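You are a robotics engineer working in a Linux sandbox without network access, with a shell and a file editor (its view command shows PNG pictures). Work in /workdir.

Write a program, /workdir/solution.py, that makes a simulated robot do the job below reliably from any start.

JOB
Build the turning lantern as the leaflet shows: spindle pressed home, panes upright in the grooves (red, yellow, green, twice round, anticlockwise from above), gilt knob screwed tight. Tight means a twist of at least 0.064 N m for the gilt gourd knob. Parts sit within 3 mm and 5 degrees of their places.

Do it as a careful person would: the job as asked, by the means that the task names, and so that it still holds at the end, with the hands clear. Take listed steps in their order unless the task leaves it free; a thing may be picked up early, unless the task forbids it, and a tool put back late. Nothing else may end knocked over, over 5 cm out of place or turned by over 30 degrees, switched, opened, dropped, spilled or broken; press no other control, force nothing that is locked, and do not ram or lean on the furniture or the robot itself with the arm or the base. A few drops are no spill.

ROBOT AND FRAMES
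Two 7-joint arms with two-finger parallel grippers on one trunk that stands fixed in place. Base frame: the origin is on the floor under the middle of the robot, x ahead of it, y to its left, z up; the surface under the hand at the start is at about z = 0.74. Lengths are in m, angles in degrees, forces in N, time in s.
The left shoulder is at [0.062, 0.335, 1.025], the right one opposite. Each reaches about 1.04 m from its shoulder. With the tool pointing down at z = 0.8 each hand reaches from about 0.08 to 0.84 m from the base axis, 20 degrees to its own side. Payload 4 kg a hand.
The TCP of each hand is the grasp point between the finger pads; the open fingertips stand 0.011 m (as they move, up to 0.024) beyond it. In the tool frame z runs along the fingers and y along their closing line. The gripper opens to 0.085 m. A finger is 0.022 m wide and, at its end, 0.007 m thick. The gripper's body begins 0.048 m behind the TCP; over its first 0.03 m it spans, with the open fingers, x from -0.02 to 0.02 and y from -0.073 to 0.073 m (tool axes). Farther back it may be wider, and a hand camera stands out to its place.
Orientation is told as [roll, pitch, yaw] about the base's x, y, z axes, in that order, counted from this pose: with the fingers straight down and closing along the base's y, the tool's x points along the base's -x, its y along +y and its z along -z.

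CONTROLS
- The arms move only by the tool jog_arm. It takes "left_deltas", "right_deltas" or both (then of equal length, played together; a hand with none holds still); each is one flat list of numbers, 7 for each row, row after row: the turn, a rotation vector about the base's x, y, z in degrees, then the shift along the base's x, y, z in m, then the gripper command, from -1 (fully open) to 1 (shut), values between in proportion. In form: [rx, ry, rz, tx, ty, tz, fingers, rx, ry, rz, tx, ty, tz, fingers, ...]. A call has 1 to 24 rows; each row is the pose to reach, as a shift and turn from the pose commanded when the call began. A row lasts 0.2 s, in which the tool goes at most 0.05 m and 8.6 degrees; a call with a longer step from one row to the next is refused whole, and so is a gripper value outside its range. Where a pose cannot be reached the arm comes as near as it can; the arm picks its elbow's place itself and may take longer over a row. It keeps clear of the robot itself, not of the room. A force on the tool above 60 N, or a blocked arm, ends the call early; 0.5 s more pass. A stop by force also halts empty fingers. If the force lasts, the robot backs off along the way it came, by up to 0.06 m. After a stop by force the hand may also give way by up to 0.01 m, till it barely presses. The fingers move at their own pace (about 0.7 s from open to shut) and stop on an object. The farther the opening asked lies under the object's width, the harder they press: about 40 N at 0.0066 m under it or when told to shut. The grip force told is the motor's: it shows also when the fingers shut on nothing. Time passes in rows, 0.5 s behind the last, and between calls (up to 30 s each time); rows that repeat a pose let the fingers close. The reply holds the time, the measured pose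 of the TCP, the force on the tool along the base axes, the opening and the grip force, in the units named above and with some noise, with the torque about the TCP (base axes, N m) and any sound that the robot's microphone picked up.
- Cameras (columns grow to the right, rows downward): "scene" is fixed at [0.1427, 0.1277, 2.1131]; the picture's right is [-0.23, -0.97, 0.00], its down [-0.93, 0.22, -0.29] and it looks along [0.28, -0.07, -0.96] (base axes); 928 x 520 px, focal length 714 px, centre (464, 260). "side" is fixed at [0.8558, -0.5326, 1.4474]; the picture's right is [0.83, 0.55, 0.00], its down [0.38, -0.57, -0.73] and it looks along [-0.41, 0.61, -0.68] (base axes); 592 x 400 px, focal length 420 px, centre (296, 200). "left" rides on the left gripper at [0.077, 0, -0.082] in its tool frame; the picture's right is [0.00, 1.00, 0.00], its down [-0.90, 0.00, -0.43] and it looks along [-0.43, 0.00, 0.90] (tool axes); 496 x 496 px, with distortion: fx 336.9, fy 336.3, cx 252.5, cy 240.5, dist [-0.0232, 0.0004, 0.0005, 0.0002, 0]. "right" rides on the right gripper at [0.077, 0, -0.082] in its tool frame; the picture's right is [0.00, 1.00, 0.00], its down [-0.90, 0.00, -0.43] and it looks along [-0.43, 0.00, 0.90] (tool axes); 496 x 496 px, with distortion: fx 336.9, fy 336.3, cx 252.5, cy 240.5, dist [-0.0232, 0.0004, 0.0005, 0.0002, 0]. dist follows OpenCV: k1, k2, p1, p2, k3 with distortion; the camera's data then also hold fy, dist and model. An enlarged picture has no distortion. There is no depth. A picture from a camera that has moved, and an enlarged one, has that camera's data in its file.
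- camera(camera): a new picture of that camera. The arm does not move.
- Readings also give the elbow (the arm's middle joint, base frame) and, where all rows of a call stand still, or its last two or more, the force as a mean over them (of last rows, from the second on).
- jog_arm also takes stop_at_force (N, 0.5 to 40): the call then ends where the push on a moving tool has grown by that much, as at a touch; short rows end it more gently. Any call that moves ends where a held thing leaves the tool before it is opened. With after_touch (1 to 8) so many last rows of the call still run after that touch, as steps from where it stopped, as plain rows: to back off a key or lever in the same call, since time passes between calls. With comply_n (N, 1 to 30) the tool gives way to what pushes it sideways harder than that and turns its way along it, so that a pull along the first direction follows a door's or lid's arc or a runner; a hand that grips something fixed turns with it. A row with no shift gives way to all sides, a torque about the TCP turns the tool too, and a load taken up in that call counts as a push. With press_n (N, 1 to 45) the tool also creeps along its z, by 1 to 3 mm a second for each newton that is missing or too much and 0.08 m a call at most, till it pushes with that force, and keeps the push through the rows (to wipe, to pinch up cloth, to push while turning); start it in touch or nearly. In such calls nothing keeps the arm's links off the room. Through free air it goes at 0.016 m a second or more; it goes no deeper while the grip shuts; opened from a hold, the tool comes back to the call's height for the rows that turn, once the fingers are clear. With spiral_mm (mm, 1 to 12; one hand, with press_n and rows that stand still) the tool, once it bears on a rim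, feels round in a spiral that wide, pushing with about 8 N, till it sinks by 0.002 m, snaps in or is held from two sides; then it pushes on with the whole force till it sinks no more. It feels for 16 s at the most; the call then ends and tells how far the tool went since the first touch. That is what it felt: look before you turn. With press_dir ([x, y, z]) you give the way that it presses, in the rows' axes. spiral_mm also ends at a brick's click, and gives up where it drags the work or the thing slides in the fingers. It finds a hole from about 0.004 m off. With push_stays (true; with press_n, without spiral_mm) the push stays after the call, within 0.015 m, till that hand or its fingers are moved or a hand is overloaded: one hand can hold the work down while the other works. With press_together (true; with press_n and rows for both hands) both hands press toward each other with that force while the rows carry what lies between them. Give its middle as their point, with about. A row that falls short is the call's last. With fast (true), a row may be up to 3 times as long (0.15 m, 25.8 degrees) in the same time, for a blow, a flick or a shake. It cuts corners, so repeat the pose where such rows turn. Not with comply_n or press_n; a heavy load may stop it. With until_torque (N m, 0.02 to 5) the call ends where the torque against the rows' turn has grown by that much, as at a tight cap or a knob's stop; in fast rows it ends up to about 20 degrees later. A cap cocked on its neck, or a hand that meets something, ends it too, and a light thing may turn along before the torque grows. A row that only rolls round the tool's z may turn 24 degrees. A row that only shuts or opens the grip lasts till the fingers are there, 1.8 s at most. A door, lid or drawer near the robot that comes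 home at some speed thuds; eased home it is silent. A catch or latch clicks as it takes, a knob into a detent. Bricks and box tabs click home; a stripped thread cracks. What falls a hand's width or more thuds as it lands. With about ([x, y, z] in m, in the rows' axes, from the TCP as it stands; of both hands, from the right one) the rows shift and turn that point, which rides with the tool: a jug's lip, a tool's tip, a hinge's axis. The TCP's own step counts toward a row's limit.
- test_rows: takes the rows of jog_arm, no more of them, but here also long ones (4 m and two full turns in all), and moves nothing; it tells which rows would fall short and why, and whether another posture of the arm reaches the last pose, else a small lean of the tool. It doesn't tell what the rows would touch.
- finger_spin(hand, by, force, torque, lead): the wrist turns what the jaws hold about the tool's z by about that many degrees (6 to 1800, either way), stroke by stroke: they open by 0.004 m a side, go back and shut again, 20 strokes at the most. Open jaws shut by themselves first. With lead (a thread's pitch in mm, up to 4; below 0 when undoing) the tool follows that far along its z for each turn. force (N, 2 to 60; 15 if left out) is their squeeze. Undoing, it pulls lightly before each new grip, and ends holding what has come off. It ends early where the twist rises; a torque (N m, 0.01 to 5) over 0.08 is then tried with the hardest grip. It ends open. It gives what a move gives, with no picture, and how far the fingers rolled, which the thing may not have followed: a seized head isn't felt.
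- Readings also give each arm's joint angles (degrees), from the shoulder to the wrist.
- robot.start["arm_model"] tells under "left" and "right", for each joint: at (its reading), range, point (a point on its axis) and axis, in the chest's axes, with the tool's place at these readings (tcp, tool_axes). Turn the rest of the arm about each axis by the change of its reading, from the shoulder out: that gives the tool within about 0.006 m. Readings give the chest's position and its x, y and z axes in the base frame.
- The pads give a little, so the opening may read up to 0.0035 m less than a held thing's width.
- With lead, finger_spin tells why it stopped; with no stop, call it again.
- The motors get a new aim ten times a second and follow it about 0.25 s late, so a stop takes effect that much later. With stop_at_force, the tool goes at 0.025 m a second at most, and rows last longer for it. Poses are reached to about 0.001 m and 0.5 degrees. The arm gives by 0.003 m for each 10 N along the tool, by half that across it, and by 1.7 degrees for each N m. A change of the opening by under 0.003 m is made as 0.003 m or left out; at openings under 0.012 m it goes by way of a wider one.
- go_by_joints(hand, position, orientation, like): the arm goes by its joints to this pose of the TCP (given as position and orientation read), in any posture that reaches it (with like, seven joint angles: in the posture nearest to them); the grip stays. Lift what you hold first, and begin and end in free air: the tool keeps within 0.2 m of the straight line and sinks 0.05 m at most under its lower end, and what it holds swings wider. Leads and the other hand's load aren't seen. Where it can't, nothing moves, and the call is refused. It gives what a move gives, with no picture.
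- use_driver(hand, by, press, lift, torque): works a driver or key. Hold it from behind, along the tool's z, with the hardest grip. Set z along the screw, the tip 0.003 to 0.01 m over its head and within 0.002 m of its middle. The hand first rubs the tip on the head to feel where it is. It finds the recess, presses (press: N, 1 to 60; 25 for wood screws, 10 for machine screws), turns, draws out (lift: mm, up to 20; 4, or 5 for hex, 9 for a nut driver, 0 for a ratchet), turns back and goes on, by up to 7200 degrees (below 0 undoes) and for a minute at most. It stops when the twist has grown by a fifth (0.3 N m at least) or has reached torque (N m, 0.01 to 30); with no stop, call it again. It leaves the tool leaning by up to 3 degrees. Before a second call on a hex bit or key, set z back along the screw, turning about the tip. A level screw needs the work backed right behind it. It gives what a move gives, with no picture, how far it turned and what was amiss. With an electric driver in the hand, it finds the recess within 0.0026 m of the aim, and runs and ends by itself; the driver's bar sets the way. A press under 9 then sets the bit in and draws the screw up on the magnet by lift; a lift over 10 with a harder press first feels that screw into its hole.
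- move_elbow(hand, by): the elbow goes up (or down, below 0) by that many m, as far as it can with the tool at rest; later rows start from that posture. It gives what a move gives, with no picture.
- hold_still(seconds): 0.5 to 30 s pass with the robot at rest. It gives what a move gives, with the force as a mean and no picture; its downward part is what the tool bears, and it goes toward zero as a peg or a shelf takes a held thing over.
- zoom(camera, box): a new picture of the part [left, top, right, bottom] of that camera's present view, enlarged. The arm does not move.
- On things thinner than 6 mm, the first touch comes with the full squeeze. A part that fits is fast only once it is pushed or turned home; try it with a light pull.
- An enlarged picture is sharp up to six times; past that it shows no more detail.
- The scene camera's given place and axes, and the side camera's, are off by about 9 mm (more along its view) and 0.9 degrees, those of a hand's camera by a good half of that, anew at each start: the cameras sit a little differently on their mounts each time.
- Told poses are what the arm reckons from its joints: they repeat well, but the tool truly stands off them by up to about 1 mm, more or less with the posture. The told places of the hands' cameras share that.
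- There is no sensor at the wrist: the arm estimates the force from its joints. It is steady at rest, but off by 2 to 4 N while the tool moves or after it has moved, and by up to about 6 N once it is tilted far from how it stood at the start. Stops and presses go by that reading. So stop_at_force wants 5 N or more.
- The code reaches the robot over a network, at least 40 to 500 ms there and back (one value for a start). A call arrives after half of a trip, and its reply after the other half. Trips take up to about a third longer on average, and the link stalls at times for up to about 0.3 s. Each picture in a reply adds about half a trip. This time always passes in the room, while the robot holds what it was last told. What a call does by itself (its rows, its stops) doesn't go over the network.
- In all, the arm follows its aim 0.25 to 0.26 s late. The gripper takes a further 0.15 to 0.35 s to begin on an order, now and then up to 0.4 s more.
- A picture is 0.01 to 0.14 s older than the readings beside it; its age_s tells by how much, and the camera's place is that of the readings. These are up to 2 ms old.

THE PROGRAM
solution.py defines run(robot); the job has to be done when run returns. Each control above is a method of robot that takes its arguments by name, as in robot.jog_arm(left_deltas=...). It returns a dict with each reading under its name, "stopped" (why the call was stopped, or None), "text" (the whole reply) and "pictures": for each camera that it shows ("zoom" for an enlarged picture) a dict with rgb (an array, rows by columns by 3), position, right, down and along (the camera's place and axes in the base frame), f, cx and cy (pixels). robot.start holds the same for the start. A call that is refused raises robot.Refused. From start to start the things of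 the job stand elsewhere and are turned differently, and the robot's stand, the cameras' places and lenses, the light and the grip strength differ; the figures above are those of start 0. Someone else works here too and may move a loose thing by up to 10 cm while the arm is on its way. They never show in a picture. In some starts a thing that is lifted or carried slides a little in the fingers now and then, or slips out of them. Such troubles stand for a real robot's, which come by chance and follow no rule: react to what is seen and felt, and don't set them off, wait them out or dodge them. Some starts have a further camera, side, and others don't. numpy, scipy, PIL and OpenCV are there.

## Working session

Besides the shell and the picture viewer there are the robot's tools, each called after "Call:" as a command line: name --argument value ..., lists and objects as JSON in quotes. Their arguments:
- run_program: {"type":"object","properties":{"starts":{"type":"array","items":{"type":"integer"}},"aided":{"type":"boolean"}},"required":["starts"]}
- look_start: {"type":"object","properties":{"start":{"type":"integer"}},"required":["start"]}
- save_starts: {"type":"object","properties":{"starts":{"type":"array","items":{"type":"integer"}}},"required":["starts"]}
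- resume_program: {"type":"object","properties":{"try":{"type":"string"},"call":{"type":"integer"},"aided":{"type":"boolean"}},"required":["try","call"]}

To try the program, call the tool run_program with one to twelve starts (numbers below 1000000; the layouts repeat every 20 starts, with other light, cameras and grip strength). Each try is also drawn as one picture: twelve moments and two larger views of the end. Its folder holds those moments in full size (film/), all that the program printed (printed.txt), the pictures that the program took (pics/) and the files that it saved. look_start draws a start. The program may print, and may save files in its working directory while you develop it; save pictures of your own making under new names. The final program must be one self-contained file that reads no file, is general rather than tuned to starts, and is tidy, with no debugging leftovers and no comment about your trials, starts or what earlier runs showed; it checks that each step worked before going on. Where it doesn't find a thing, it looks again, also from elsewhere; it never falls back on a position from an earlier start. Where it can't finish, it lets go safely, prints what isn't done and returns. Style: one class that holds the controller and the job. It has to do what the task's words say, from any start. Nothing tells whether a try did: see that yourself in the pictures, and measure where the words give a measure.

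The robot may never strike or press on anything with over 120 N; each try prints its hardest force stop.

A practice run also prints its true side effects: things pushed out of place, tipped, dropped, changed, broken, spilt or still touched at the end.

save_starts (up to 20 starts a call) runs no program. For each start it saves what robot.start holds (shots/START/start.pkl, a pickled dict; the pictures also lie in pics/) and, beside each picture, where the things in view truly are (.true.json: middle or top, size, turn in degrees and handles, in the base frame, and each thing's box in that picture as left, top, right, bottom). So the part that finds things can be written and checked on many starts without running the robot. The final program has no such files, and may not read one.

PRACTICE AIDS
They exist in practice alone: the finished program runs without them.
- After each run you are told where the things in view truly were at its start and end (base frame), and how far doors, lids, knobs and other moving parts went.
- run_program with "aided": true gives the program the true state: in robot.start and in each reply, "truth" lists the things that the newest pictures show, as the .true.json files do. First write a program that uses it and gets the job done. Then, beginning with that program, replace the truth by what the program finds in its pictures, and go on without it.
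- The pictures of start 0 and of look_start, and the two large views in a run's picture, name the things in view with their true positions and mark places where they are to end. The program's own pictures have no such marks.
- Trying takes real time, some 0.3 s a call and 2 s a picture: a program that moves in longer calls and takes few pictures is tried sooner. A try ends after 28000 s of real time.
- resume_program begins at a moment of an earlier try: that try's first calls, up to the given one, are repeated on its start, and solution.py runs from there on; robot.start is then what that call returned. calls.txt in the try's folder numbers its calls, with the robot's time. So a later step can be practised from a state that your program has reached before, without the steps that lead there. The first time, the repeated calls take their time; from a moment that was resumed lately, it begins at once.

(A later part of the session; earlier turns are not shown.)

```bash
cd /workdir && cat src/a_geometry.py src/b_colour.py
```

```text
"""Builds the turning lantern with two arms.

Every part has a small model of convex pieces. Colour maps tell roughly where a part is; the
model's edges are then fitted to enlarged hand-camera pictures: on the table, in the fingers
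and in the lantern. Lengths are in m (the models' in mm), angles in degrees. A hand's frame has
its origin at the TCP, z up along the fingers, y along their closing line and the camera at -x.
"""
from types import SimpleNamespace as Record

import cv2
import numpy as np
from scipy.ndimage import map_coordinates
from scipy.optimize import least_squares
from scipy.spatial import ConvexHull
from scipy.spatial.transform import Rotation

MM = 1e-3
TABLE = 0.74
UP = np.array([0.0, 0.0, 1.0])


# ---------------------------------------------------------------- poses

def pose(xyz=(0, 0, 0), rpy=(0, 0, 0)):
    """A 4 x 4 pose from a position and [roll, pitch, yaw]."""
    frame = np.eye(4)
    frame[:3, :3] = Rotation.from_euler("xyz", rpy, degrees=True).as_matrix()
    frame[:3, 3] = xyz
    return frame


def shift(x=0.0, y=0.0, z=0.0):
    return pose((x, y, z))


def spin(yaw):
    return pose(rpy=(0, 0, yaw))


def twist(step):
    """Poses from rows of [shift, rotation vector in degrees]."""
    step = np.asarray(step, float)
    frames = np.zeros(step.shape[:-1] + (4, 4))
    frames[..., :3, :3] = Rotation.from_rotvec(step[..., 3:], degrees=True).as_matrix()
    frames[..., :3, 3] = step[..., :3]
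    frames[..., 3, 3] = 1
    return frames


def inv(frame):
    return np.linalg.inv(frame)


def apply(frame, points):
    return np.asarray(points) @ frame[:3, :3].T + frame[:3, 3]


def unit(vectors):
    return vectors / np.maximum(np.linalg.norm(vectors, axis=-1, keepdims=True), 1e-12)


def turn_of(frame):
    """The rotation vector of a pose, in degrees."""
    return Rotation.from_matrix(frame[:3, :3]).as_rotvec(degrees=True)


def yaw_of(frame):
    return np.degrees(np.arctan2(frame[1, 0] - frame[0, 1], frame[0, 0] + frame[1, 1]))


def lean_of(frame):
    return np.degrees(np.arccos(np.clip(frame[2, 2], -1, 1)))


def level(frame):
    return pose(frame[:3, 3], (0, 0, yaw_of(frame)))


def grounded(frame):
    """A pose set level on the table."""
    return pose((*frame[:2, 3], TABLE), (0, 0, yaw_of(frame)))


def apart(a, b):
    """The distance of two poses, seen from above."""
    return float(np.linalg.norm(a[:2, 3] - b[:2, 3]))


# ---------------------------------------------------------------- models of the parts

def block(x, y, z, turn=0.0):
    return apply(spin(turn), [(i, j, k) for i in x for j in y for k in z])


def lathe(profile, sides=32, at=(0, 0), turn=0.0):
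    """The corners of a round piece from its (radius, height) profile."""
    angles = np.radians(turn + np.arange(sides) * 360 / sides)
    return np.array([(at[0] + r * np.cos(a), at[1] + r * np.sin(a), z)
                     for r, z in profile for a in angles])


def model(pieces, loops=(), covers=()):
    """A model from convex pieces, closed lines on upward faces, and pieces that only hide."""
    hulls = [ConvexHull(np.asarray(corners, float) * MM) for corners in list(pieces) + list(covers)]
    planes = [np.unique(hull.equations.round(7), axis=0) for hull in hulls]
    edges = np.array([[*hull.points[np.delete(hull.simplices[face], k)],
                       hull.equations[face, :3], hull.equations[other, :3]]
                      for hull in hulls[:len(pieces)] for face, others in enumerate(hull.neighbors)
                      for k, other in enumerate(others) if other > face]).reshape(-1, 4, 3)
    a, b, n1, n2 = edges.transpose(1, 0, 2)
    keep = (n1 * n2).sum(1) < 0.99999
    for out, back in ((n1, n2), (n2, n1)):
        inward = -unit(back - out * (out * back).sum(1, keepdims=True))
        beside = (a + b) / 2 + 0.05 * MM * (out + inward)
        for piece in planes:
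            keep &= (beside @ piece[:, :3].T + piece[:, 3]).max(1) > 0
    lines = [[a, b, UP, -UP] for loop in loops
             for a, b in zip(np.asarray(loop) * MM, np.roll(loop, 1, axis=0) * MM)]
    return Record(planes=planes, corners=[hull.points[hull.vertices] for hull in hulls],
                  edges=np.concatenate([edges[keep], np.reshape(lines, (-1, 4, 3))]))


def joined(parts):
    """One model from (model, pose) pairs."""
    planes, corners, edges = [], [], []
    for shape, frame in parts:
        planes += [p @ inv(frame) for p in shape.planes]
        corners += [apply(frame, c) for c in shape.corners]
        edges.append(shape.edges @ frame[:3, :3].T)
        edges[-1][:, :2] += frame[:3, 3]
    return Record(planes=planes, corners=corners, edges=np.concatenate(edges))


def bevelled(shape):
    """The model with more planes at its edges and corners, so that they tell distances well."""
    ways = unit(block(*[(-1, 0, 1)] * 3)[np.arange(27) != 13])
    planes = [np.vstack([planes, np.column_stack([ways, -(corners @ ways.T).max(0)])])
              for planes, corners in zip(shape.planes, shape.corners)]
    return Record(planes=planes, corners=shape.corners)


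def polar(radius, angle):
    return radius * np.cos(np.radians(angle)), radius * np.sin(np.radians(angle))


def post_pieces():
    """Tenon, core, red bead, pin and the four fins that form the grooves."""
    pieces = [np.vstack([block((-2.8, 2.8), (-4.8, 4.8), (0,)), block((-4, 4), (-6, 6), (2.4, 20))]),
              lathe([(5.25, 20), (5.25, 130)], 12), lathe([(3, 20.6), (3, 129.4)], 16, (3.7, 0)),
              lathe([(3.6, 130), (3.6, 139), (1, 145.1)], 16)]
    for groove in (120, -120):
        for side in (1, -1):
            pieces.append(np.vstack([block((2, 11.1), (1.92 * side, 4.65 * side), (20, 125.8), groove),
                                     block((2, 11.1), (3.4 * side, 4.65 * side), (130,), groove)]))
    return pieces


def pane_model():
    """A pane is mostly seen edge on, so that its short edges have to count several times."""
    shape = model([block((-31.8, 31.8), (-1.45, 1.45), (0, 108))])
    short = np.linalg.norm(shape.edges[:, 0] - shape.edges[:, 1], axis=1) < 5 * MM
    shape.edges = np.concatenate([shape.edges] + [shape.edges[short]] * 5)
    return shape


def finger_reach(opening):
    """How far the fingertips stand beyond the TCP at this opening."""
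    return 0.0242 - 0.05715 * (1 - np.sqrt(1 - ((opening - 0.012) / 0.1143) ** 2))


def fingers(opening):
    """What the fingers hide, in the hand's frame."""
    half, tip = opening / 2 / MM, -finger_reach(opening) / MM
    covers = []
    for turn in (0, 180):
        covers += [block((-12, 12), (half - 0.2, half + 8.5), (tip - 1, tip + 39), turn),
                   block((-9, 9), (half + 7, half + 15), (tip + 4, tip + 45), turn),
                   block((-21, 21), (min(half, 12) - 0.5, 75), (tip + 38, 70), turn)]
    return model([], covers=covers)


CORNERS = [30 + 60 * k for k in range(6)]
RING_TOPS = [lathe([(r, 21)], 48, polar(30, a)) for a in (0, 120, 240) for r in (19.3, 21.6)]
BUSH_TOP = [lathe([(r, 30)], 24) for r in (4.3, 7.95)]
MOUTHS = [apply(spin(a), [(70.6, -6.35, 36), (79.4, -6.35, 36), (79.4, 6.35, 36), (70.6, 6.35, 36)])
          for a in CORNERS]
WALLS = ([block((60.3, 69.5), (-30, 30), (14, 35.6), a + 30) for a in CORNERS]
         + [block((65.7, 84.4), (-11.4, 11.4), (14, 36), a) for a in CORNERS])
BUSH = lathe([(7.95, 14), (7.95, 30)], 24)
PLATE = lathe([(102, 0.5), (102, 11.5), (98.3, 14.7)], 6, turn=30)
SHAPES = {
    "base": model([PLATE] + WALLS, RING_TOPS + BUSH_TOP + MOUTHS, [BUSH]),
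    "marks": model([], RING_TOPS + BUSH_TOP + MOUTHS, WALLS + [BUSH]),
    "tea light": model([lathe([(18, 0.3), (18, 17.6), (17.6, 18)], 48),
                        lathe([(3, 18), (4.5, 22), (4.3, 26), (2.5, 31.5), (0.5, 35)], 16)]),
    "spindle": model([lathe([(2.2, 0), (3, 2), (3, 13)]), lathe([(7, 13), (7, 28.5), (6.5, 29)]),
                      lathe([(3, 29), (3, 85), (1, 89)])]),
    "wheel": model([lathe([(9.4, 34), (9.4, 56.7)]), lathe([(40.2, 0.3), (40.2, 36)], 64)],
                   [lathe([(39, 36.05)], 64)]),
    "post": model(post_pieces()),
    "pane": pane_model(),
    "roof": model([block((59.3, 72.4), (-30, 30), (0.3, 7.4), a + 30) for a in CORNERS]
                  + [lathe([(12.5, 0.3), (12.5, 8.2)], 24, polar(75.06, a)) for a in CORNERS]
                  + [lathe([(12.6, 20), (12.6, 44)]), lathe([(2.9, 44), (2.9, 53), (2.2, 54)], 16)],
                  [lathe([(4.15, 8.25)], 16, polar(75.06, a)) for a in CORNERS]),
    "knob": model([lathe([(11, 0), (13.9, 4.8), (13.9, 13.1), (7.2, 19.1)], 28),
                   lathe([(7.2, 19.1), (8.8, 24.7), (5.55, 31.1), (0.5, 36.3)], 28)]),
    "post rack": model([block((-50.3, 50.3), (-80, 125), (0.5, 25))]),
    "pane rack": model([block((-71.5, 71.5), (-95.5, 95.5), (0.5, 22))]),
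    "leaflet": model([[(x, y, z) for x, z in ((0, 0), (149, 257), (190, 0)) for y in (-212, 212)]]),
}

# Simpler and slightly larger models, to keep clear of.
BULKS = dict(SHAPES, **{
    "base": model([PLATE, BUSH] + WALLS),
    "tea light": model([lathe([(18.5, 0), (18.5, 18)], 12), lathe([(5, 18), (4, 35)], 6)]),
    "spindle": model([lathe([(7.5, 0), (7.5, 29), (3, 89)], 8)]),
    "wheel": model([lathe([(41, 0), (41, 38)], 16), lathe([(10, 38), (10, 57)], 8)]),
    "post": model([block((-9, 7), (-12, 12), (0, 145))]),
    "pane": model([block((-32, 32), (-4, 4), (0, 108))]),
    "roof": model([lathe([(106, 0), (112, 24), (25, 26)], 6, turn=30), lathe([(13, 20), (13, 54)], 8)]),
    "knob": model([lathe([(14, 0), (14, 14), (8, 30), (2, 37)], 8)]),
})
BULKS = {kind: bevelled(shape) for kind, shape in BULKS.items()}

# Places in the racks (the rows nearest to the robot first) and in the lantern.
POST_SLOTS = [pose((x * MM, y * MM, 6 * MM), (0, 0, -90)) for x in (-30, 30) for y in (-55, 0, 55)]
SPINDLE_SLOT = shift(0, 105 * MM, 12 * MM)
PANE_SLOTS = [pose((x * MM, y * MM, 4 * MM), (0, 0, 90)) for x in (-55, 0, 55) for y in (48, -48)]
SEATS = {
    "tea light": [spin(a) @ shift(30 * MM, 0, 15 * MM) for a in (0, 120, 240)],
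    "spindle": [shift(0, 0, 15.7 * MM)],
    "wheel": [shift(0, 0, 60 * MM)],
    "post": [spin(a) @ shift(75.06 * MM, 0, 16 * MM) for a in CORNERS],
    "pane": [spin(a + 30) @ shift(65 * MM, 0, 35.6 * MM) @ spin(90) for a in CORNERS],
    "roof": [shift(0, 0, 146 * MM)],
    "knob": [shift(0, 0, 190 * MM)],
}


# ---------------------------------------------------------------- fitting models to pictures

def project(view, points):
    local = apply(inv(view.frame), points)
    return view.centre + view.f * local[..., :2] / np.maximum(local[..., 2:], 1e-3)


def hidden(points, eye, shape, frame):
    """Which points the pieces of a model hide from the eye."""
    back = inv(frame)
    points, eye = apply(back, points), apply(back, eye)
    length = np.linalg.norm(eye - points, axis=1)
    result = np.zeros(len(points), bool)
    for planes in shape.planes:
        start = points @ planes[:, :3].T + planes[:, 3] + 0.06 * MM
        slope = planes[:, :3] @ eye + planes[:, 3] + 0.06 * MM - start
        cut = -start / np.where(np.abs(slope) < 1e-12, 1e-12, slope)
        enter = np.where(slope <= -1e-12, cut, 0).max(axis=1, initial=0)
        leave = np.where(slope > -1e-12, cut, 1).min(axis=1, initial=1)
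        result |= (leave - enter) * length > 0.2 * MM
    return result


def outline(view, shape, frame, others=(), count=500):
    """Points along the model's edges that a view shows, with their directions and weights."""
    a, b, n1, n2 = shape.edges.transpose(1, 0, 2)
    sight = apply(inv(frame), view.frame[:3, 3]) - (a + b) / 2
    front1, front2 = (n1 * sight).sum(1) > 0, (n2 * sight).sum(1) > 0
    rim = front1 != front2
    keep = rim | (front1 & front2 & ((n1 * n2).sum(1) < 0.75))
    a, b, weight = a[keep], b[keep], np.where(rim[keep], 1.0, 0.6)
    span = np.linalg.norm(project(view, apply(frame, a)) - project(view, apply(frame, b)), axis=1)
    marks = np.concatenate([[0], np.cumsum(np.minimum(span, 1500))])
    along = np.arange(0.5, marks[-1], max(2.0, marks[-1] / (4 * count)))
    edge = np.searchsorted(marks, along) - 1
    share = (along - marks[edge]) / (marks[edge + 1] - marks[edge])
    points = a[edge] + (b - a)[edge] * share[:, None]
    world = apply(frame, points)
    pixels = project(view, world)
    size = np.array(view.rgb.shape[1::-1])
    seen = np.flatnonzero(((pixels > 3) & (pixels < size - 4)).all(1))
    for cover, place in [(shape, frame), *others, *view.covers]:
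        seen = seen[~hidden(world[seen], view.frame[:3, 3], cover, place)]
    seen = seen[np.linspace(0, len(seen) - 1, min(count, len(seen))).astype(int)]
    return points[seen], unit(b - a)[edge[seen]], weight[edge[seen]]


def normals(view, frame, points, directions):
    """The pixels of edge points, and the edges' normals in the picture."""
    pixels = project(view, apply(frame, points))
    along = unit(project(view, apply(frame, points + 1e-4 * directions)) - pixels)
    return pixels, along[:, ::-1] * (-1, 1)


def gradients(view):
    """The colour gradients of a picture, and the size of one that counts as an edge."""
    if "gradients" not in view.cache:
        smooth = cv2.GaussianBlur(np.sqrt(view.rgb.astype(np.float32) + 10) * 22, (0, 0), 0.9)
        gx, gy = cv2.Sobel(smooth, -1, 1, 0) / 8, cv2.Sobel(smooth, -1, 0, 1) / 8
        grain = np.percentile(np.sqrt((gx ** 2 + gy ** 2).sum(2)), 40)
        view.cache["gradients"] = gx, gy, 2.5 + 2 * grain
    return view.cache["gradients"]


def edge_map(view, blur):
    """Edge strength for eight directions, spread over some pixels."""
    if "edges" not in view.cache:
        gx, gy, floor = gradients(view)
        xx, xy, yy = (gx * gx).sum(2), (gx * gy).sum(2), (gy * gy).sum(2)
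        angle = 0.5 * np.arctan2(2 * xy, xx - yy)
        strength = (xx + yy) / (xx + yy + floor ** 2)
        view.cache["edges"] = [(strength * np.cos(angle - k * np.pi / 8) ** 24).astype(np.float32)
                               for k in range(8)]
    radius = int(2 ** round(np.log2(np.clip(blur, 1, 32))))
    if radius not in view.cache:
        disc = cv2.getStructuringElement(cv2.MORPH_RECT, (2 * (radius // 2) + 1,) * 2)
        view.cache[radius] = np.stack([
            cv2.GaussianBlur(cv2.dilate(cv2.blur(layer, (3, 3)), disc), (0, 0), 0.7 * radius)
            for layer in view.cache["edges"]])
    return view.cache[radius]


def nearest_edges(view, pixels, across, reach):
    """For each point, the offset and the strength of the best edge along its normal."""
    gx, gy, floor = gradients(view)
    offsets = np.arange(-reach - 1, reach + 1.01, 0.5)
    grid = (pixels[:, None] + across[:, None] * offsets[:, None]).astype(np.float32)
    sx, sy = (cv2.remap(g, grid[..., 0], grid[..., 1], cv2.INTER_CUBIC) for g in (gx, gy))
    nx, ny = across[:, 0, None, None], across[:, 1, None, None]
    power = np.linalg.norm(sx * nx + sy * ny, axis=2)
    square = power > 1.8 * np.linalg.norm(sy * nx - sx * ny, axis=2)
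    before, here, after = power[:, :-2], power[:, 1:-1], power[:, 2:]
    strength = here ** 2 / (here ** 2 + floor ** 2) * (here >= before) * (here > after) * square[:, 1:-1]
    best = (strength * np.exp(-(offsets[1:-1] / reach) ** 2)).argmax(1)
    rows = np.arange(len(best))
    before, here, after = before[rows, best], here[rows, best], after[rows, best]
    fraction = 0.5 * (before - after) / np.minimum(before - 2 * here + after, -1e-6)
    return offsets[best + 1] + 0.5 * np.clip(fraction, -1, 1), strength[rows, best]


def search(view, shape, frame, spread, axes, others):
    """A few promising steps from a guessed pose, by ever finer sampling of the edge maps."""
    points, directions, weight = outline(view, shape, frame, others, 200)
    if len(points) < 12:
        return np.zeros((1, 6))
    random = np.random.default_rng(1)
    local, toward = inv(axes) @ frame, inv(view.frame) @ axes
    points = apply(local, points)
    directions = directions @ local[:3, :3].T

    def pictured(steps, where):
        frames = toward @ twist(steps)
        seen = where @ frames[:, :3, :3].transpose(0, 2, 1) + frames[:, None, :3, 3]
        return view.centre + view.f * seen[..., :2] / np.maximum(seen[..., 2:], 1e-3)

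    moved = np.linalg.norm(pictured(np.diag(spread), points) - pictured(np.zeros((1, 6)), points), axis=2)
    pixels_per_spread = np.maximum(moved.mean(1), 1e-6)
    blur = 1.0
    while np.prod(np.maximum(1, pixels_per_spread / blur)) > 700:
        blur *= 2
    steps = random.uniform(-1, 1, (2500, 6)) * spread
    steps[0] = 0
    size = np.array(view.rgb.shape[1::-1]) - 1
    while True:
        pixels = pictured(steps, points)
        along = pictured(steps, points + 1e-4 * directions) - pixels
        bins = np.round(np.arctan2(along[..., 0], -along[..., 1]) * 8 / np.pi).astype(int) % 8
        at = np.clip(np.round(pixels), 0, size).astype(int)
        score = edge_map(view, blur)[bins, at[..., 1], at[..., 0]] @ weight / weight.sum()
        order = np.argsort(-score * (1 - 0.02 * ((steps / np.maximum(spread, 1e-9)) ** 2).mean(1)))
        picked, room = [], np.ones(len(steps), bool)
        for index in order[:600]:
            if room[index] and len(picked) < (4 if blur <= 1 else 12):
                picked.append(index)
                room &= np.abs(pixels[:, ::10] - pixels[index, ::10]).max(2).mean(1) > 1.5 * blur
        if blur <= 1:
            return steps[picked]
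        jitter = np.minimum(spread, 1.3 * blur * spread / pixels_per_spread)
        steps = np.vstack([steps[picked], np.repeat(steps[picked], 1500 // len(picked), axis=0)])
        steps[len(picked):] += random.normal(0, 0.6, (len(steps) - len(picked), 6)) * jitter
        steps = np.clip(steps, -1.2 * spread, 1.2 * spread)
        blur /= 2


def matches(view, frame, samples, reach):
    """Edge points of a model with the places, normals and weights of the edges found for them."""
    points, directions, weight = samples
    pixels, across = normals(view, frame, points, directions)
    offset, strength = nearest_edges(view, pixels, across, reach)
    return Record(points=points, pixels=pixels + across * offset[:, None], across=across,
                  weight=weight * strength, offset=offset, full=weight.sum())


def misfit(view, frame, match):
    return ((project(view, apply(frame, match.points)) - match.pixels) * match.across).sum(1)


def refine(views, shape, frame, spread, axes, others, step):
    """Draws a model onto the nearest edges; gives its pose and the share of edges that agree."""
    free, local = np.flatnonzero(spread), inv(axes) @ frame
    step, used = step.copy(), []
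    for stage, reach in enumerate((3.0, 3.0, 2.5, 2.0, 2.0, 2.0)):
        place = axes @ twist(step) @ local
        if stage % 3 == 0:
            used = [(view, outline(view, shape, place, others)) for view in views]
            used = [(view, samples) for view, samples in used if len(samples[0]) >= 12]
        if not used:
            return Record(pose=place, support=0.0, step=step, shown=0)
        found = [(view, matches(view, place, samples, reach)) for view, samples in used]

        def errors(at):
            return np.concatenate([misfit(view, axes @ twist(at) @ local, m) for view, m in found])

        error = errors(step)
        weight = np.concatenate([m.weight / m.full for _, m in found])
        support = float(weight @ np.exp(-(error / 1.5) ** 2) / len(found))
        if len(free):
            slope = np.stack([(errors(step + 1e-3 * spread * np.eye(6)[k]) - error) / 1e-3 for k in free], 1)
            weight = 150 * weight / (1 + (error / (0.4 * reach)) ** 2)
            prior = 6 * np.eye(len(free))
            step[free] -= spread[free] * np.linalg.solve(
                slope.T @ (slope * weight[:, None]) + prior,
                slope.T @ (error * weight) + prior @ (step[free] / spread[free]))
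    return Record(pose=axes @ twist(step) @ local, support=support, step=step,
                  shown=sum(len(m.points) for _, m in found))


def fit(views, shape, frame, spread, axes=None, others=()):
    """Fits a model near a guessed pose.

    spread says how far it may be off along and about the given axes (its own, if there are
    none), in mm and degrees; others are the (model, pose) pairs that may hide it.
    """
    spread = np.array(spread, float) * (MM, MM, MM, 1, 1, 1)
    axes = frame if axes is None else axes
    starts = search(views[0], shape, frame, spread, axes, others) if spread.any() else np.zeros((1, 6))
    fits = [refine(views, shape, frame, spread, axes, others, step) for step in starts]
    return max(fits, key=lambda f: f.support - 0.01 * ((f.step / np.maximum(spread, 1e-9)) ** 2).sum())


# ---------------------------------------------------------------- finding things by colour

def ramp(values, low, high):
    return np.clip((values - low) / (high - low), 0, 1).astype(np.float32)


def ground(centre, half, step, height=0.0):
    """A level grid of points round a place, rows along x and columns along y."""
    x, y = (np.arange(c - h, c + h, step) for c, h in zip(centre, np.broadcast_to(half, 2)))
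    return np.stack(np.meshgrid(x, y, [TABLE + height], indexing="ij"), -1)[:, :, 0]


def sampled(view, picture, points):
    pixels = np.clip(project(view, points), -9, 2000).astype(np.float32)
    return cv2.remap(picture, pixels[..., 0], pixels[..., 1], cv2.INTER_LINEAR)


def chroma(view):
    """log(R / B), log(R / G) and log(G) of each pixel."""
    red, green, blue = cv2.split(np.log(cv2.GaussianBlur(view.rgb.astype(np.float32), (0, 0), 0.7) + 8))
    return np.dstack([red - blue, red - green, green])


def table_tint(view, known=None):
    """The colour of the table in a view: the bluest that is common, or the nearest to a known one."""
    if known is None:
        values = sampled(view, chroma(view), ground((0.55, 0), (0.2, 0.55), 0.005)).reshape(-1, 3)
    else:
        values = chroma(view)[::4, ::4].reshape(-1, 3)
    values = values[(values[:, 2] > 4.4) & (np.abs(values[:, 0] - values[:, 1]) < 0.25) & (values[:, 1] > -0.45)]
    if len(values) > 300:
        bluest = np.percentile(values[:, 0], 5) if known is None else known[0]
        values = values[np.abs(values[:, 0] - bluest) < 0.13]
    return np.median(values, axis=0) if len(values) > 300 else known


def colour_map(view, name):
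    """How well each pixel fits a colour's name, from 0 to 1; "seen" leaves out the fingers."""
    if "seen" not in view.cache:
        warmth, redness, light = cv2.split(chroma(view) - view.tint.astype(np.float32))
        yellowness = warmth - redness
        seen = np.ones(light.shape, np.uint8)
        for shape, frame in view.covers:
            for corners in shape.corners:
                if apply(inv(view.frame) @ frame, corners)[:, 2].min() > 0.005:
                    pixels = np.clip(project(view, apply(frame, corners)), -5000, 5000)
                    cv2.fillConvexPoly(seen, cv2.convexHull(pixels.astype(np.int32)), 0)
        green = ramp(-redness, 0.15, 0.4) * ramp(yellowness, 0.1, 0.3)
        table = ramp(warmth, 0.2, 0.1) * (1 - green) * ramp(light, -1.3, -0.9)
        lit = ramp(light, -2.2, -1.6)
        maps = {"seen": 1.0, "table": table, "solid": 1 - table, "green": green,
                "red": ramp(redness - 0.75 * yellowness, 0.12, 0.3),
                "warm": ramp(yellowness, 0.25, 0.45) * ramp(yellowness - 0.6 * redness, 0, 0.15) * (1 - green) * lit,
                "white": (1 - table) * ramp(light, -0.3, -0.05) * ramp(warmth, 0.8, 0.55)}
        maps["coloured"] = np.clip(maps["red"] + maps["warm"] + green, 0, 1)
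        maps["not green"] = 1 - cv2.dilate(green, np.ones((7, 7), np.uint8))
        view.cache.update({key: (layer * seen).astype(np.float32) for key, layer in maps.items()})
    return view.cache[name]


def disc(radius, sides=24, turn=0.0):
    return lathe([(radius, 0)], sides, turn=turn)


def hexagon(radius):
    return disc(radius, 6, 30)


def box(x, y, margin=0.0):
    return block((x[0] - margin, x[1] + margin), (y[0] - margin, y[1] + margin), (0,))


def patches(height, yaws, *regions):
    """A colour template at a height: (colour, outline, hole, the share of that colour that is enough)."""
    return Record(height=height * MM, yaws=yaws, regions=regions)


def rack_patches(x, y, *more):
    return patches(23, range(-50, 51, 4), ("coloured", box(x, y, -3), box(x, y, -16), 1),
                   ("warm", box(x, y), None, 0.45), ("table", box(x, y, 16), box(x, y, 4), 0.9), *more)


PEAR = np.vstack([box((-11, 6), (-16, 16)), box((17,) * 2, (-11, 11)), box((30,) * 2, (-2, 2))])
TEMPLATES = {
    "base": patches(15, range(0, 60, 4), ("solid", hexagon(99), None, 1), ("red", hexagon(99), None, 0.4),
                    ("solid", hexagon(99), hexagon(88), 1), ("table", hexagon(120), hexagon(107), 0.9)),
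    "roof": patches(6, range(0, 60, 4), ("solid", hexagon(82), hexagon(70), 1),
                    ("red", hexagon(82), hexagon(70), 0.4), ("table", hexagon(62), hexagon(35), 0.6),
                    ("table", hexagon(108), hexagon(94), 0.8)),
    "post rack": rack_patches((-50, 50), (-80, 125), *[("not green", box((-70, 70), (-80, 125)), None, 1)] * 2),
    "pane rack": rack_patches((-71, 71), (-95, 95)),
    "wheel": patches(38, [0], ("solid", disc(37), None, 1), ("warm", disc(37), disc(14), 0.55),
                     ("solid", disc(38), disc(28), 1), ("table", disc(58), disc(46), 0.85)),
    "tea light": patches(16, [0], ("white", disc(16), disc(6), 0.85), ("solid", disc(16), None, 1),
                         ("table", disc(32), disc(23), 0.9)),
    "knob": patches(13, [0], ("warm", disc(11), None, 0.8), ("table", disc(34), disc(25), 0.95)),
    "lying knob": patches(13, range(0, 360, 12), ("warm", box((-9, 4), (-11, 11)), None, 0.9),
                          ("warm", box((4, 22), (-5, 5)), None, 0.9),
                          ("table", box((-22, 36), (-22, 22)), PEAR, 0.95)),
    "leaflet": patches(0, range(-24, 25, 2), ("white", box((3, 20), (-200, 200)), None, 0.7),
                       ("solid", box((3, 20), (-205, 205)), None, 1),
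                       ("table", box((-20, -3), (-200, 200)), None, 0.9),
                       ("table", box((0, 20), (-250, 250)), box((-9, 30), (-220, 220)), 0.9)),
}

# The ways a part may rest: its template, its pose in the template's frame, and how far off that may be.
KNOB_LYING = pose((-9 * MM, 0, 14.5 * MM), (0, 90, 0))
RESTING = {
    "tea light": [("tea light", np.eye(4), (5, 5, 0, 0, 0, 0))],
    "wheel": [("wheel", np.eye(4), (9, 9, 0, 0, 0, 0))],
    "roof": [("roof", np.eye(4), (6, 6, 0, 0, 0, 4))],
    "knob": [("lying knob", KNOB_LYING, (5, 5, 0, 0, 0, 15)),
             ("knob", np.eye(4), (6, 6, 0, 0, 0, 0))],
}


def stencil(outline_mm, hole, yaw, step):
    """A kernel that averages over a turned outline, less its hole."""
    half = int(np.linalg.norm(outline_mm, axis=1).max() * MM / step) + 2
    kernel = np.zeros((2 * half + 1,) * 2, np.uint8)
    for corners, value in ((outline_mm, 1), (hole, 0)):
        if corners is not None:
            cells = (apply(spin(yaw), corners)[:, 1::-1] * MM / step + half) * 16
            cv2.fillConvexPoly(kernel, cv2.convexHull(cells.round().astype(np.int32)), value, shift=4)
    return kernel.astype(np.float32) / max(kernel.sum(), 1)


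def spot(view, kind, centre=(0.55, 0), half=(0.42, 0.68), step=0.003, count=4):
    """The places near a centre that look most like a thing, as (score, pose), the best first."""
    template = TEMPLATES[kind]
    points = ground(centre, half, step, template.height)
    layers = {name: sampled(view, colour_map(view, name), points)
              for name in {"seen"} | {region[0] for region in template.regions}}
    scores = np.ones((len(template.yaws),) + points.shape[:2], np.float32)
    for score, yaw in zip(scores, template.yaws):
        for name, outline_mm, hole, enough in template.regions:
            kernel = stencil(outline_mm, hole, yaw, step)
            share, seen = (cv2.filter2D(layers[key], -1, kernel, borderType=cv2.BORDER_CONSTANT)
                           for key in (name, "seen"))
            share = (share + 0.6 * enough * (1 - seen)) / enough
            score *= np.minimum(share, 0.95 + 0.05 * share * enough) * ramp(seen, 0.2, 0.5)
    best, found = scores.max(0), []
    size = np.linalg.norm(template.regions[0][1], axis=1).max() * MM
    for _ in range(count):
        cell = np.unravel_index(cv2.GaussianBlur(best, (0, 0), 0.7).argmax(), best.shape)
        yaw = template.yaws[scores[:, cell[0], cell[1]].argmax()]
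        found.append((float(best[cell]), pose((*points[cell][:2], TABLE), (0, 0, yaw))))
        best[np.linalg.norm(points - points[cell], axis=2) < size + 0.018] = 0
    return sorted(found, key=lambda item: -item[0])


def table_outline(view):
    """The corners of the table's top, as far as a view shows it."""
    points = ground((0.55, 0), (0.45, 0.7), 0.005)
    top = cv2.morphologyEx((sampled(view, colour_map(view, "table"), points) > 0.6).astype(np.uint8),
                           cv2.MORPH_OPEN, np.ones((7, 7), np.uint8))
    _, labels, sizes, _ = cv2.connectedComponentsWithStats(top)
    if len(sizes) < 2:
        return None
    return ConvexHull(points[labels == 1 + sizes[1:, cv2.CC_STAT_AREA].argmax()][:, :2]).equations


def pane_colour(view, frame):
    """The colour of a pane, from the edges of its frame that a view shows."""
    rim = [(x, 0, 108) for x in range(-30, 31, 2)] + [(x, 0, z) for x in (-32, 32) for z in range(30, 107, 2)]
    points = apply(frame, np.array(rim) * MM)
    points = points[~hidden(points, view.frame[:3, 3], SHAPES["pane"], frame)]
    votes = [sampled(view, colour_map(view, name), points[None]).mean() for name in ("red", "warm", "green")]
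    return ("red", "yellow", "green")[int(np.argmax(votes))]
```

```bash
cd /workdir && cat src/c_arm.py src/z_dev.py
```

```text
# ---------------------------------------------------------------- the arm and its grips

CAMERA = np.eye(4)
CAMERA[:3] = [[0, 0.90259, 0.43051, -0.077], [1, 0, 0, 0], [0, 0.43051, -0.90259, 0.082]]
UPPER_ARM, FOREARM, WRIST = 0.4208, 0.3143, 0.3095
REACH = 0.729
ALL_ROUND = range(0, 360, 15)


def grasp(depth, width, opening, turns, frames=(np.eye(4),)):
    """How a part is taken: the fingertips' height on it, its width there, the opening to come
    with, the turns that leave the part the same, and the hand's ways of standing on it."""
    height = shift(0, 0, depth * MM + finger_reach(width * MM))
    return Record(hands=[frame @ height for frame in frames], width=width * MM, opening=opening * MM,
                  turns=turns)


GRASPS = {
    "tea light": grasp(9.5, 36, 52, ALL_ROUND),
    "spindle": grasp(29.7, 6, 26, ALL_ROUND),
    "wheel": grasp(40, 19, 38, ALL_ROUND),
    "post": grasp(102, 14.7, 30, [0], [shift(-2.1 * MM) @ spin(90), shift(-2.1 * MM) @ spin(-90)]),
    "pane": grasp(82, 3, 22, [0, 180]),
    "roof": grasp(29.5, 25, 42, range(0, 360, 60), [spin(30)]),
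    "knob": grasp(3, 27.8, 44, ALL_ROUND),
    "base": grasp(21, 10.1, 24, range(0, 360, 60), [shift(65 * MM) @ spin(yaw) for yaw in (90, -90)]),
    "lying knob": grasp(0, 27.8, 44, [0], [inv(KNOB_LYING) @ pose((lean / 12 * MM, 0, 8.8 * MM), (0, lean, 0))
                                           @ spin(yaw) for lean in (30, 15, 0, -15, -30) for yaw in (180, 0)]),
}
# With this grip the hand can hold the knob on the table both lying and standing.
TIPPING_GRIP = GRASPS["lying knob"].hands[0]


def grasp_for(part):
    lying = part.kind == "knob" and lean_of(where(part)) > 45
    return GRASPS["lying knob" if lying else part.kind]


def all_hands(plan):
    return [spin(turn) @ hand for hand in plan.hands for turn in plan.turns]


def where(thing):
    """The pose of a thing that stands on the table, sits in another or is held."""
    return thing.local if thing.parent is None else where(thing.parent) @ thing.local


def raised(frame, height):
    return shift(0, 0, height) @ frame


def coordinates(frame):
    """A hand's pose as position, lean (a level rotation vector) and yaw."""
    yaw = yaw_of(frame)
    return np.array([*frame[:3, 3], *turn_of(frame @ spin(-yaw))[:2], yaw])


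def frames_of(rows):
    frames = twist(np.column_stack([rows[:, :5], np.zeros(len(rows))]))
    return frames @ twist(np.column_stack([np.zeros((len(rows), 5)), rows[:, 5]]))


def in_steps(corners, step, turn=7.5):
    """Rows of coordinates that lead from the first corner through the others."""
    rows = []
    for a, b in zip(corners, corners[1:]):
        count = max(np.linalg.norm(b[:3] - a[:3]) / step, np.linalg.norm(b[3:] - a[3:]) / turn, 1)
        rows += list(np.linspace(a, b, int(np.ceil(count)) + 1)[1:])
    return np.array(rows)


def posture(arm, frames):
    """The arm's stretch, its wrist's bend and its wrist's roll at these poses, with the elbow up."""
    line = frames[:, :3, 3] + WRIST * frames[:, :3, 2] - arm.shoulder
    stretch = np.linalg.norm(line, axis=1)
    hinge = unit(np.cross(UP, line))
    dip = np.arccos(np.clip((stretch ** 2 + FOREARM ** 2 - UPPER_ARM ** 2) / (2 * stretch * FOREARM), -1, 1))
    forearm = unit(line) * np.cos(dip)[:, None] + np.cross(hinge, unit(line)) * np.sin(dip)[:, None]
    axis = np.cross(forearm, -frames[:, :3, 2])
    bend = np.arctan2(np.linalg.norm(axis, axis=1), -(forearm * frames[:, :3, 2]).sum(1))
    bend = np.where((unit(axis) * hinge).sum(1) < -0.6, -bend, bend)
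    roll = np.arctan2(-(axis * frames[:, :3, 0]).sum(1), -(axis * frames[:, :3, 1]).sum(1))
    return stretch, np.degrees(bend), np.degrees(roll)


def within_reach(arm, frames):
    """The poses, drawn level towards the shoulder as far as the arm is too short for them."""
    frames = frames.copy()
    line = frames[:, :3, 3] + WRIST * frames[:, :3, 2] - arm.shoulder
    room = np.sqrt(np.maximum(REACH ** 2 - line[:, 2] ** 2, 0.01))
    excess = np.maximum(np.linalg.norm(line[:, :2], axis=1) - room, 0)
    frames[:, :2, 3] -= unit(line[:, :2]) * excess[:, None]
    return frames


def hand_spheres(opening):
    """Spheres (x, y, z, radius) that fill the fingers, the gripper, its camera and the wrist."""
    half, tip = opening / 2 / MM, -finger_reach(opening) / MM
    side = [(x, half + 4, tip + 4, 4) for x in (-7, 7)]
    side += [(x, half + 8, tip + z, 8) for x in (-3, 3) for z in (14, 28)]
    side += [(0, half / 2 + 28, 36, 15), (0, 53, 64, 20), (0, 25, 70, 22)]
    middle = [(0, 0, z, 46) for z in (120, 160, 200, 250)] + [(-77, y, 98, 20) for y in (-10, 10)]
    return np.array(side + [(x, -y, z, r) for x, y, z, r in side] + middle
                    + [(-50, 0, 120, 25), (0, 0, 310, 65)]) * MM


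def part_points(kind):
    """Points on a part: its corners and those halfway to its middle."""
    points = [np.vstack([c, (c + c.mean(0)) / 2, c.mean(0)]) for c in BULKS[kind].corners]
    return np.vstack(points)


def gaps(points, radii, things):
    """For each set of spheres, the least gap to these things."""
    gap = np.full(len(points), 1.0)
    for thing in things:
        local = apply(inv(where(thing)), points)
        for planes in BULKS[thing.kind].planes:
            gap = np.minimum(gap, ((local @ planes[:, :3].T + planes[:, 3]).max(2) - radii).min(1))
    return gap


def placed(frames, points):
    return points @ frames[:, :3, :3].transpose(0, 2, 1) + frames[:, None, :3, 3]


# ================================================================ DEV ONLY
import pickle, time, traceback, os, warnings
warnings.filterwarnings('ignore','Gimbal')
def show(T): return '['+' '.join(f'{v:.1f}' for v in T[:3,3]*1000)+'|'+' '.join(f'{v:.1f}' for v in Rotation.from_matrix(T[:3,:3]).as_euler('xyz',degrees=True))+']'
def draw(view,items):
    im=view.rgb[...,::-1].copy()
    for shape,frame,others in items:
        s=outline(view,shape,frame,others,250)
        if len(s[0])<3: continue
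        m=matches(view,frame,s,2.0); px=project(view,apply(frame,s[0]))
        for p,w,o in zip(px,m.weight/s[2],m.offset):
            cv2.circle(im,(int(round(p[0]*16)),int(round(p[1]*16))),16,(0,255,0) if w>.4 and abs(o)<1.2 else (255,0,255),-1,cv2.LINE_AA,4)
    return im
class Dev(LanternBuilder):
    n=0; nf=0; t=0; depth=0
    def log(s,*a): print(f'{s.n:4d} {s.t:6.1f}',*a)
    def call(s,control,**k):
        r=super().call(control,**k); s.n+=1; s.t=r.get('time_s',s.t)
        if control in('zoom','camera'): return r
        arm=s.arms[0] if 'left_deltas' in k or k.get('hand')=='left' else s.arms[1]
        o={a:b for a,b in k.items() if 'deltas' not in a and a!='hand'}; rows=len(k.get(arm.name+'_deltas',[]))//7
        s.log(' ',control[:3],arm.name[0],rows,o if control!='go_by_joints' and o else '',show(arm.local),'w%.1f'%(arm.opening*1000),'F',arm.force.tolist(),'j3 %d j7 %d'%(arm.joints[2],arm.joints[6]) if lean_of(arm.local)<10 else str([round(q) for q in arm.joints]),('STOP '+str(r['stopped'])[10:60]) if r['stopped'] else '')
        extra={a:b for a,b in r.items() if not a.startswith(('left','right','chest','stopped')) and a not in('text','stopped','time_s','pictures','truth')}
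        if extra: s.log('    ',extra)
        return r
    def measure(s,views,thing,spread,guess=None,axes=None,whole=False):
        g0=where(thing) if guess is None else guess; t=time.process_time(); f=super().measure(views,thing,spread,guess,axes,whole); s.nf+=1
        shape=joined([(SHAPES[thing.kind],np.eye(4))]+[(SHAPES[q.kind],q.local) for q in s.inside(thing)]) if whole else None
        held=any(a.held is thing for a in s.arms)
        s.log('  fit#%d'%s.nf,thing.kind,'HELD '+show(inv(views[0].hand)@f.pose) if held else show(f.pose),'step',(f.step*(1e3,1e3,1e3,1,1,1)).round(1).tolist(),'sup %.2f n%d t%.1f'%(f.support,f.shown,time.process_time()-t))
        near=[o for o in s.things if o is not thing and o.local is not None and (o.parent is None or o.parent.local is not None) and (shape is None or o.parent is not thing) and apart(where(o),f.pose)<.2]
        others=[(SHAPES[o.kind],where(o)) for o in near]
        for i,v in enumerate(views): cv2.imwrite(f'fit{s.nf:03d}{"abc"[i]}.jpg',draw(v,[(shape or SHAPES[thing.kind],f.pose,others)]))
        pickle.dump(Record(kind=thing.kind,guess=g0,spread=spread,axes=axes,result=f,held=held,inside=[(q.kind,q.local) for q in s.inside(thing)] if whole else [],others=[(o.kind,where(o)) for o in near],
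            views=[Record(rgb=int(v.rgb.sum(dtype=np.int64)),frame=v.frame,f=v.f,centre=v.centre,hand=v.hand,tint=v.tint,opening=v.opening) for v in views]),open(f'fit{s.nf:03d}.pkl','wb'))
        return f
    def look(s,arm,*a,**k):
        v=super().look(arm,*a,**k); v.opening=arm.opening; return v
    def survey(s,*a,**k):
        super().survey(*a,**k); s.log('SURVEY',*[f'{t.kind} {show(where(t)) if t.local is not None else None};' for t in s.things if t.parent is None])
    def solve_mount(s,arm,shots):
        ok=super().solve_mount(arm,shots); s.log('MOUNT',arm.name,ok,show(inv(CAMERA)@arm.mount),show(s.base.local)); return ok
    def seated(s,arm,part):
        ok=super().seated(arm,part); s.log('SEATED' if ok else 'NOT-SEATED',part.kind,part.seat); return ok
    def install(s,part):
        s.log('INSTALL',part.kind); s.save(); return super().install(part)
    def save(s):
        robot,s.robot=s.robot,None; pickle.dump({k:v for k,v in s.__dict__.items()},open(f'state{s.n:04d}.pkl','wb')); s.robot=robot
def run(robot):
    b=Dev(robot)
    try:
        DEV_MAIN(b)
    except Exception:
        traceback.print_exc(file=__import__('sys').stdout)
    print(' '*3000)
def DEV_MAIN(b): b.build()
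```

```bash
cd /workdir && sed -n 300,502p src/d_class.py
```

```text
                    key=lambda result: result.support)
        if found.support < 0.25:
            raise RuntimeError(f"the {rack.kind} is not where it was seen")
        rack.local, rack.exact = found.pose, True

    def locate_base(self, arm):
        """Measures the base under the hand; gives the view."""
        view = self.look_at(arm, self.base, *[arm.held] * (arm.held is not None))
        covered = self.roof.parent is not None
        found = self.measure([view], self.base, (4, 4, 0, 0, 0, 2), whole=covered)
        if found.support < SUPPORT:
            view = self.look(arm)
            moved = self.find_base(view, (6, 6, 0, 0, 0, 4))
            moved.pose = moved.pose @ spin(120 * round((yaw_of(where(self.base)) - yaw_of(moved.pose)) / 120))
            found = max(found, moved, key=lambda result: result.support)
        if found.support < SUPPORT - 0.1:
            raise RuntimeError("the base is not where it was seen")
        self.put(self.base, found.pose)
        return view

    def locate(self, arm, part):
        """Measures a part under the hand; tells whether it is there."""
        if part is self.base:
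            return bool(self.locate_base(arm))
        frame = where(part)
        if part.parent is not None:
            view = self.look_at(arm, part, margin=0.008)
            spread = {"post": (5, 5, 0, 1, 1, 2), "pane": (4, 4, 0, 3, 0.3, 2), "roof": (5, 5, 0, 1, 1, 2)}
            found = self.measure([view], part, spread.get(part.kind, (5, 5, 0, 1, 1, 0)))
            if part.kind == "pane":
                part.colour = pane_colour(view, found.pose)
        else:
            view = self.look_at(arm, part, margin=0.025)
            found = self.recognise(view, part, frame, 0.06)
            if found.support < SUPPORT:
                found = self.recognise(self.look(arm), part, frame, 0.16)
        if found.support < SUPPORT:
            return False
        if part.parent is not None:
            part.parent.local = shift(*(found.pose - frame)[:2, 3] * 0.7) @ part.parent.local
            found.pose = level(found.pose)
        self.put(part, found.pose)
        return True

    def recognise(self, view, part, frame, within):
        """The best fit of a loose part near a place, in any way that it may rest."""
        results = [Record(support=0.0)]
        for name, resting, spread in RESTING[part.kind]:
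            if lean_of(frame @ inv(resting)) < 5:
                results.append(self.measure([view], part, spread, frame, frame @ inv(resting)))
            size = np.linalg.norm(TEMPLATES[name].regions[-1][1], axis=1).max() * MM
            seen = [place for score, place in spot(view, name, frame[:2, 3], within + size, 0.0015, 2)
                    if score > 0.4 and apart(place, frame) < within * 1.4]
            results += [self.measure([view], part, spread, place @ resting, place) for place in seen]
        return max(results, key=lambda found: found.support - (found.support and apart(found.pose, frame)))

    def inspect(self, arm, part, views):
        """Measures how a part sits in the fingers."""
        turns = part.kind in ("post", "pane", "roof")
        firm, slid = (self.measure(views, part, spread, axes=arm.local @ shift(0, 0, -0.012))
                      for spread in ((1.5, 0.7, 1.2, 0.7, 1.2, turns), (5, 1, 10, 1, 6, 2 * turns)))
        found = slid if slid.support > firm.support + 0.04 else firm
        if found.support < SUPPORT - 0.1:
            raise RuntimeError(f"the {part.kind} is not seen in the fingers")
        self.put(part, found.pose)

    # ------------------------------------------------------------ taking and placing

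    def take(self, arm, part, hands):
        """Takes a part with the best of some hand poses, which are given in its frame."""
        width, opening = grasp_for(part).width, grasp_for(part).opening
        for _ in range(4):
            frames = np.array([where(part) @ hand for hand in hands])
            top = apply(where(part), np.vstack(BULKS[part.kind].corners))[:, 2].max()
            lifts = top + 0.036 - frames[:, 2, 3]
            scores = self.rate(arm, frames, opening, but=[part])
            best = scores.argmax()
            if scores[best] < -5:
                raise RuntimeError(f"the {part.kind} cannot be reached")
            self.travel(arm, raised(frames[best], lifts[best]), opening)
            if not self.locate(arm, part):
                part.wrong.append(where(part))
                raise RuntimeError(f"the {part.kind} is not where it was seen")
            grip = min(hands, key=lambda hand: np.linalg.norm(turn_of(where(part) @ hand @ inv(frames[best]))))
            target = where(part) @ grip
            if apart(target, frames[best]) > 0.015 or self.rate(arm, [target], opening, but=[part])[0] < -5:
                continue
            over = within_reach(arm, raised(target, lifts[best] - 0.006)[None])[0]
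            self.move(arm, over)
            if not self.move(arm, target, step=0.005, stop_at_force=9):
                self.set_opening(arm, width - 0.008)
                part.width = width
                if self.grips(arm, part):
                    part.home = Record(parent=part.parent, pose=where(part))
                    arm.held, part.parent, part.local, part.width = part, arm, inv(grip), arm.opening
                    return
                self.set_opening(arm, opening)
            self.move(arm, over)
        raise RuntimeError(f"the {part.kind} could not be gripped")

    def lift(self, arm):
        """Lifts what was just taken straight out of its rack or off the table."""
        self.move(arm, raised(arm.local, 0.024), step=0.008)

    def release(self, arm, parent, lift):
        """Lets go of what the hand holds and rises."""
        part, frame = arm.held, where(arm.held)
        arm.held, part.parent = None, parent
        self.put(part, frame)
        self.set_opening(arm, part.width + 0.012)
        self.move(arm, within_reach(arm, raised(arm.local, lift)[None])[0], step=0.048)

    def on_table(self, points, margin):
        """Which points lie that far inside the table's edge."""
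        return (points[:, :2] @ self.table[:, :2].T + self.table[:, 2]).max(1) < -margin

    def put_down(self, arm, resting, next_hand):
        """Sets the held part on a free place, so that it rests as given and suits its next grip."""
        part = arm.held
        size = np.linalg.norm(apply(resting, np.vstack(BULKS[part.kind].corners))[:, :2], axis=1).max()
        points = ground((0.5, 0), (0.26, 0.55), 0.025, 0.01).reshape(-1, 3)
        room = gaps(points[:, None], size, self.standing())
        lantern = np.min([np.linalg.norm(points - frame[:3, 3], axis=1) for frame in (where(self.base), self.site)], 0)
        worth = (12 * np.minimum(room, 0.06) + 12 * np.minimum(lantern - size, 0.22)
                 - np.linalg.norm(points - where(part)[:3, 3], axis=1))
        reach = np.linalg.norm((points - arm.shoulder)[:, :2], axis=1)
        free = np.flatnonzero(self.on_table(points, size + 0.04) & (room > 0.015) & (lantern > size + 0.12)
                              & (reach > 0.3) & (reach < 0.66))
        free = free[np.argsort(-worth[free])[:36]]
        if not len(free):
            raise RuntimeError(f"there is no room to put the {part.kind} down")
        places = np.array([pose((*points[k, :2], TABLE), (0, 0, yaw)) @ resting
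                           for k in free for yaw in range(0, 360, 30)])
        scores = np.repeat(worth[free], 12) + sum(self.rate(arm, places @ hand, part.width + 0.016)
                                                  for hand in (inv(part.local), next_hand))
        target = places[scores.argmax()] @ inv(part.local)
        self.travel(arm, raised(target, 0.016))
        self.move(arm, raised(target, -0.0003), step=0.002, stop_at_force=7)
        if where(part)[2, 3] - places[0, 2, 3] > 0.004:
            self.move(arm, raised(target, 0.03))
            raise RuntimeError(f"the {part.kind} met something on its way down")
        self.release(arm, None, 0.045)
        part.local = places[scores.argmax()]

    def best_grip(self, part, hands):
        """The score of the best of some hand poses on a part, and the arm for it."""
        frames = [where(part) @ hand for hand in hands]
        return max(((self.rate(arm, frames, grasp_for(part).opening, but=[part]).max()
                     + 2 * arm.side * where(part)[1, 3], arm) for arm in self.arms), key=lambda option: option[0])

    def visit(self, part):
        """Has a close look at a loose part from above."""
        hands = [inv(where(part)) @ pose(where(part)[:3, 3], (0, 0, yaw)) @ shift(-0.01, 0, 0.16) for yaw in ALL_ROUND]
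        arm = min(self.arms, key=lambda arm: np.linalg.norm(where(part)[:3, 3] - arm.shoulder))
        frames = within_reach(arm, where(part) @ np.array(hands))
        self.travel(arm, frames[self.rate(arm, frames, 0.085).argmax()], 0.085)
        if not self.locate(arm, part):
            part.wrong.append(where(part))
            raise RuntimeError(f"the {part.kind} is not where it was seen")

    def put_aside(self, part):
        """Moves a loose part to a free place; a lying knob is stood up if the hand can get at it for that."""
        self.visit(part)
        plan = grasp_for(part)
        hands, resting, next_hand = all_hands(plan), np.eye(4), GRASPS[part.kind].hands[0]
        if plan is GRASPS["lying knob"]:
            if self.best_grip(part, [TIPPING_GRIP])[0] > 0.5:
                hands = [TIPPING_GRIP]
            else:
                resting, next_hand = KNOB_LYING, TIPPING_GRIP
        arm = self.best_grip(part, hands)[1]
        self.take(arm, part, hands)
        self.lift(arm)
        self.put_down(arm, resting, next_hand)

    def drag(self, whole, handles, offset):
        """Slides a thing over the table by the best of some handles: itself or parts that stand in it."""
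        inside = [whole] + self.inside(whole)
        options = []
        for arm, handle in [(arm, handle) for arm in self.arms for handle in handles]:
            plan = GRASPS[handle.kind]
            frames = where(handle) @ np.array(all_hands(plan))
            scores = (self.rate(arm, frames, plan.opening, but=[handle])
                      + self.rate(arm, offset @ frames, plan.opening, but=inside))
            options.append((scores.max(), arm, handle, all_hands(plan)[scores.argmax()]))
        _, arm, handle, hand = max(options, key=lambda option: option[0])
        parent = handle.parent
        self.take(arm, handle, [hand])
        start = arm.local
        self.move(arm, offset @ start, step=0.005, stop_at_force=15)
        if parent is not None:
            parent.local, parent.exact = shift(*(arm.local - start)[:2, 3]) @ parent.local, False
        self.release(arm, parent, 0.045)
        handle.local = level(handle.local) if parent is not None else grounded(handle.local)

    def overreach(self, points):
        """How much too far these places of the base are for an arm to work at all its seats."""
        return np.max([np.linalg.norm((points - arm.shoulder)[..., :2], axis=-1) - limit
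                       for arm, limit in zip(self.arms, (0.605, 0.585))], axis=0)

    def make_room(self):
        """Slides the base to where both arms reach all of it, and first clears its way."""
        self.site = where(self.base)
```

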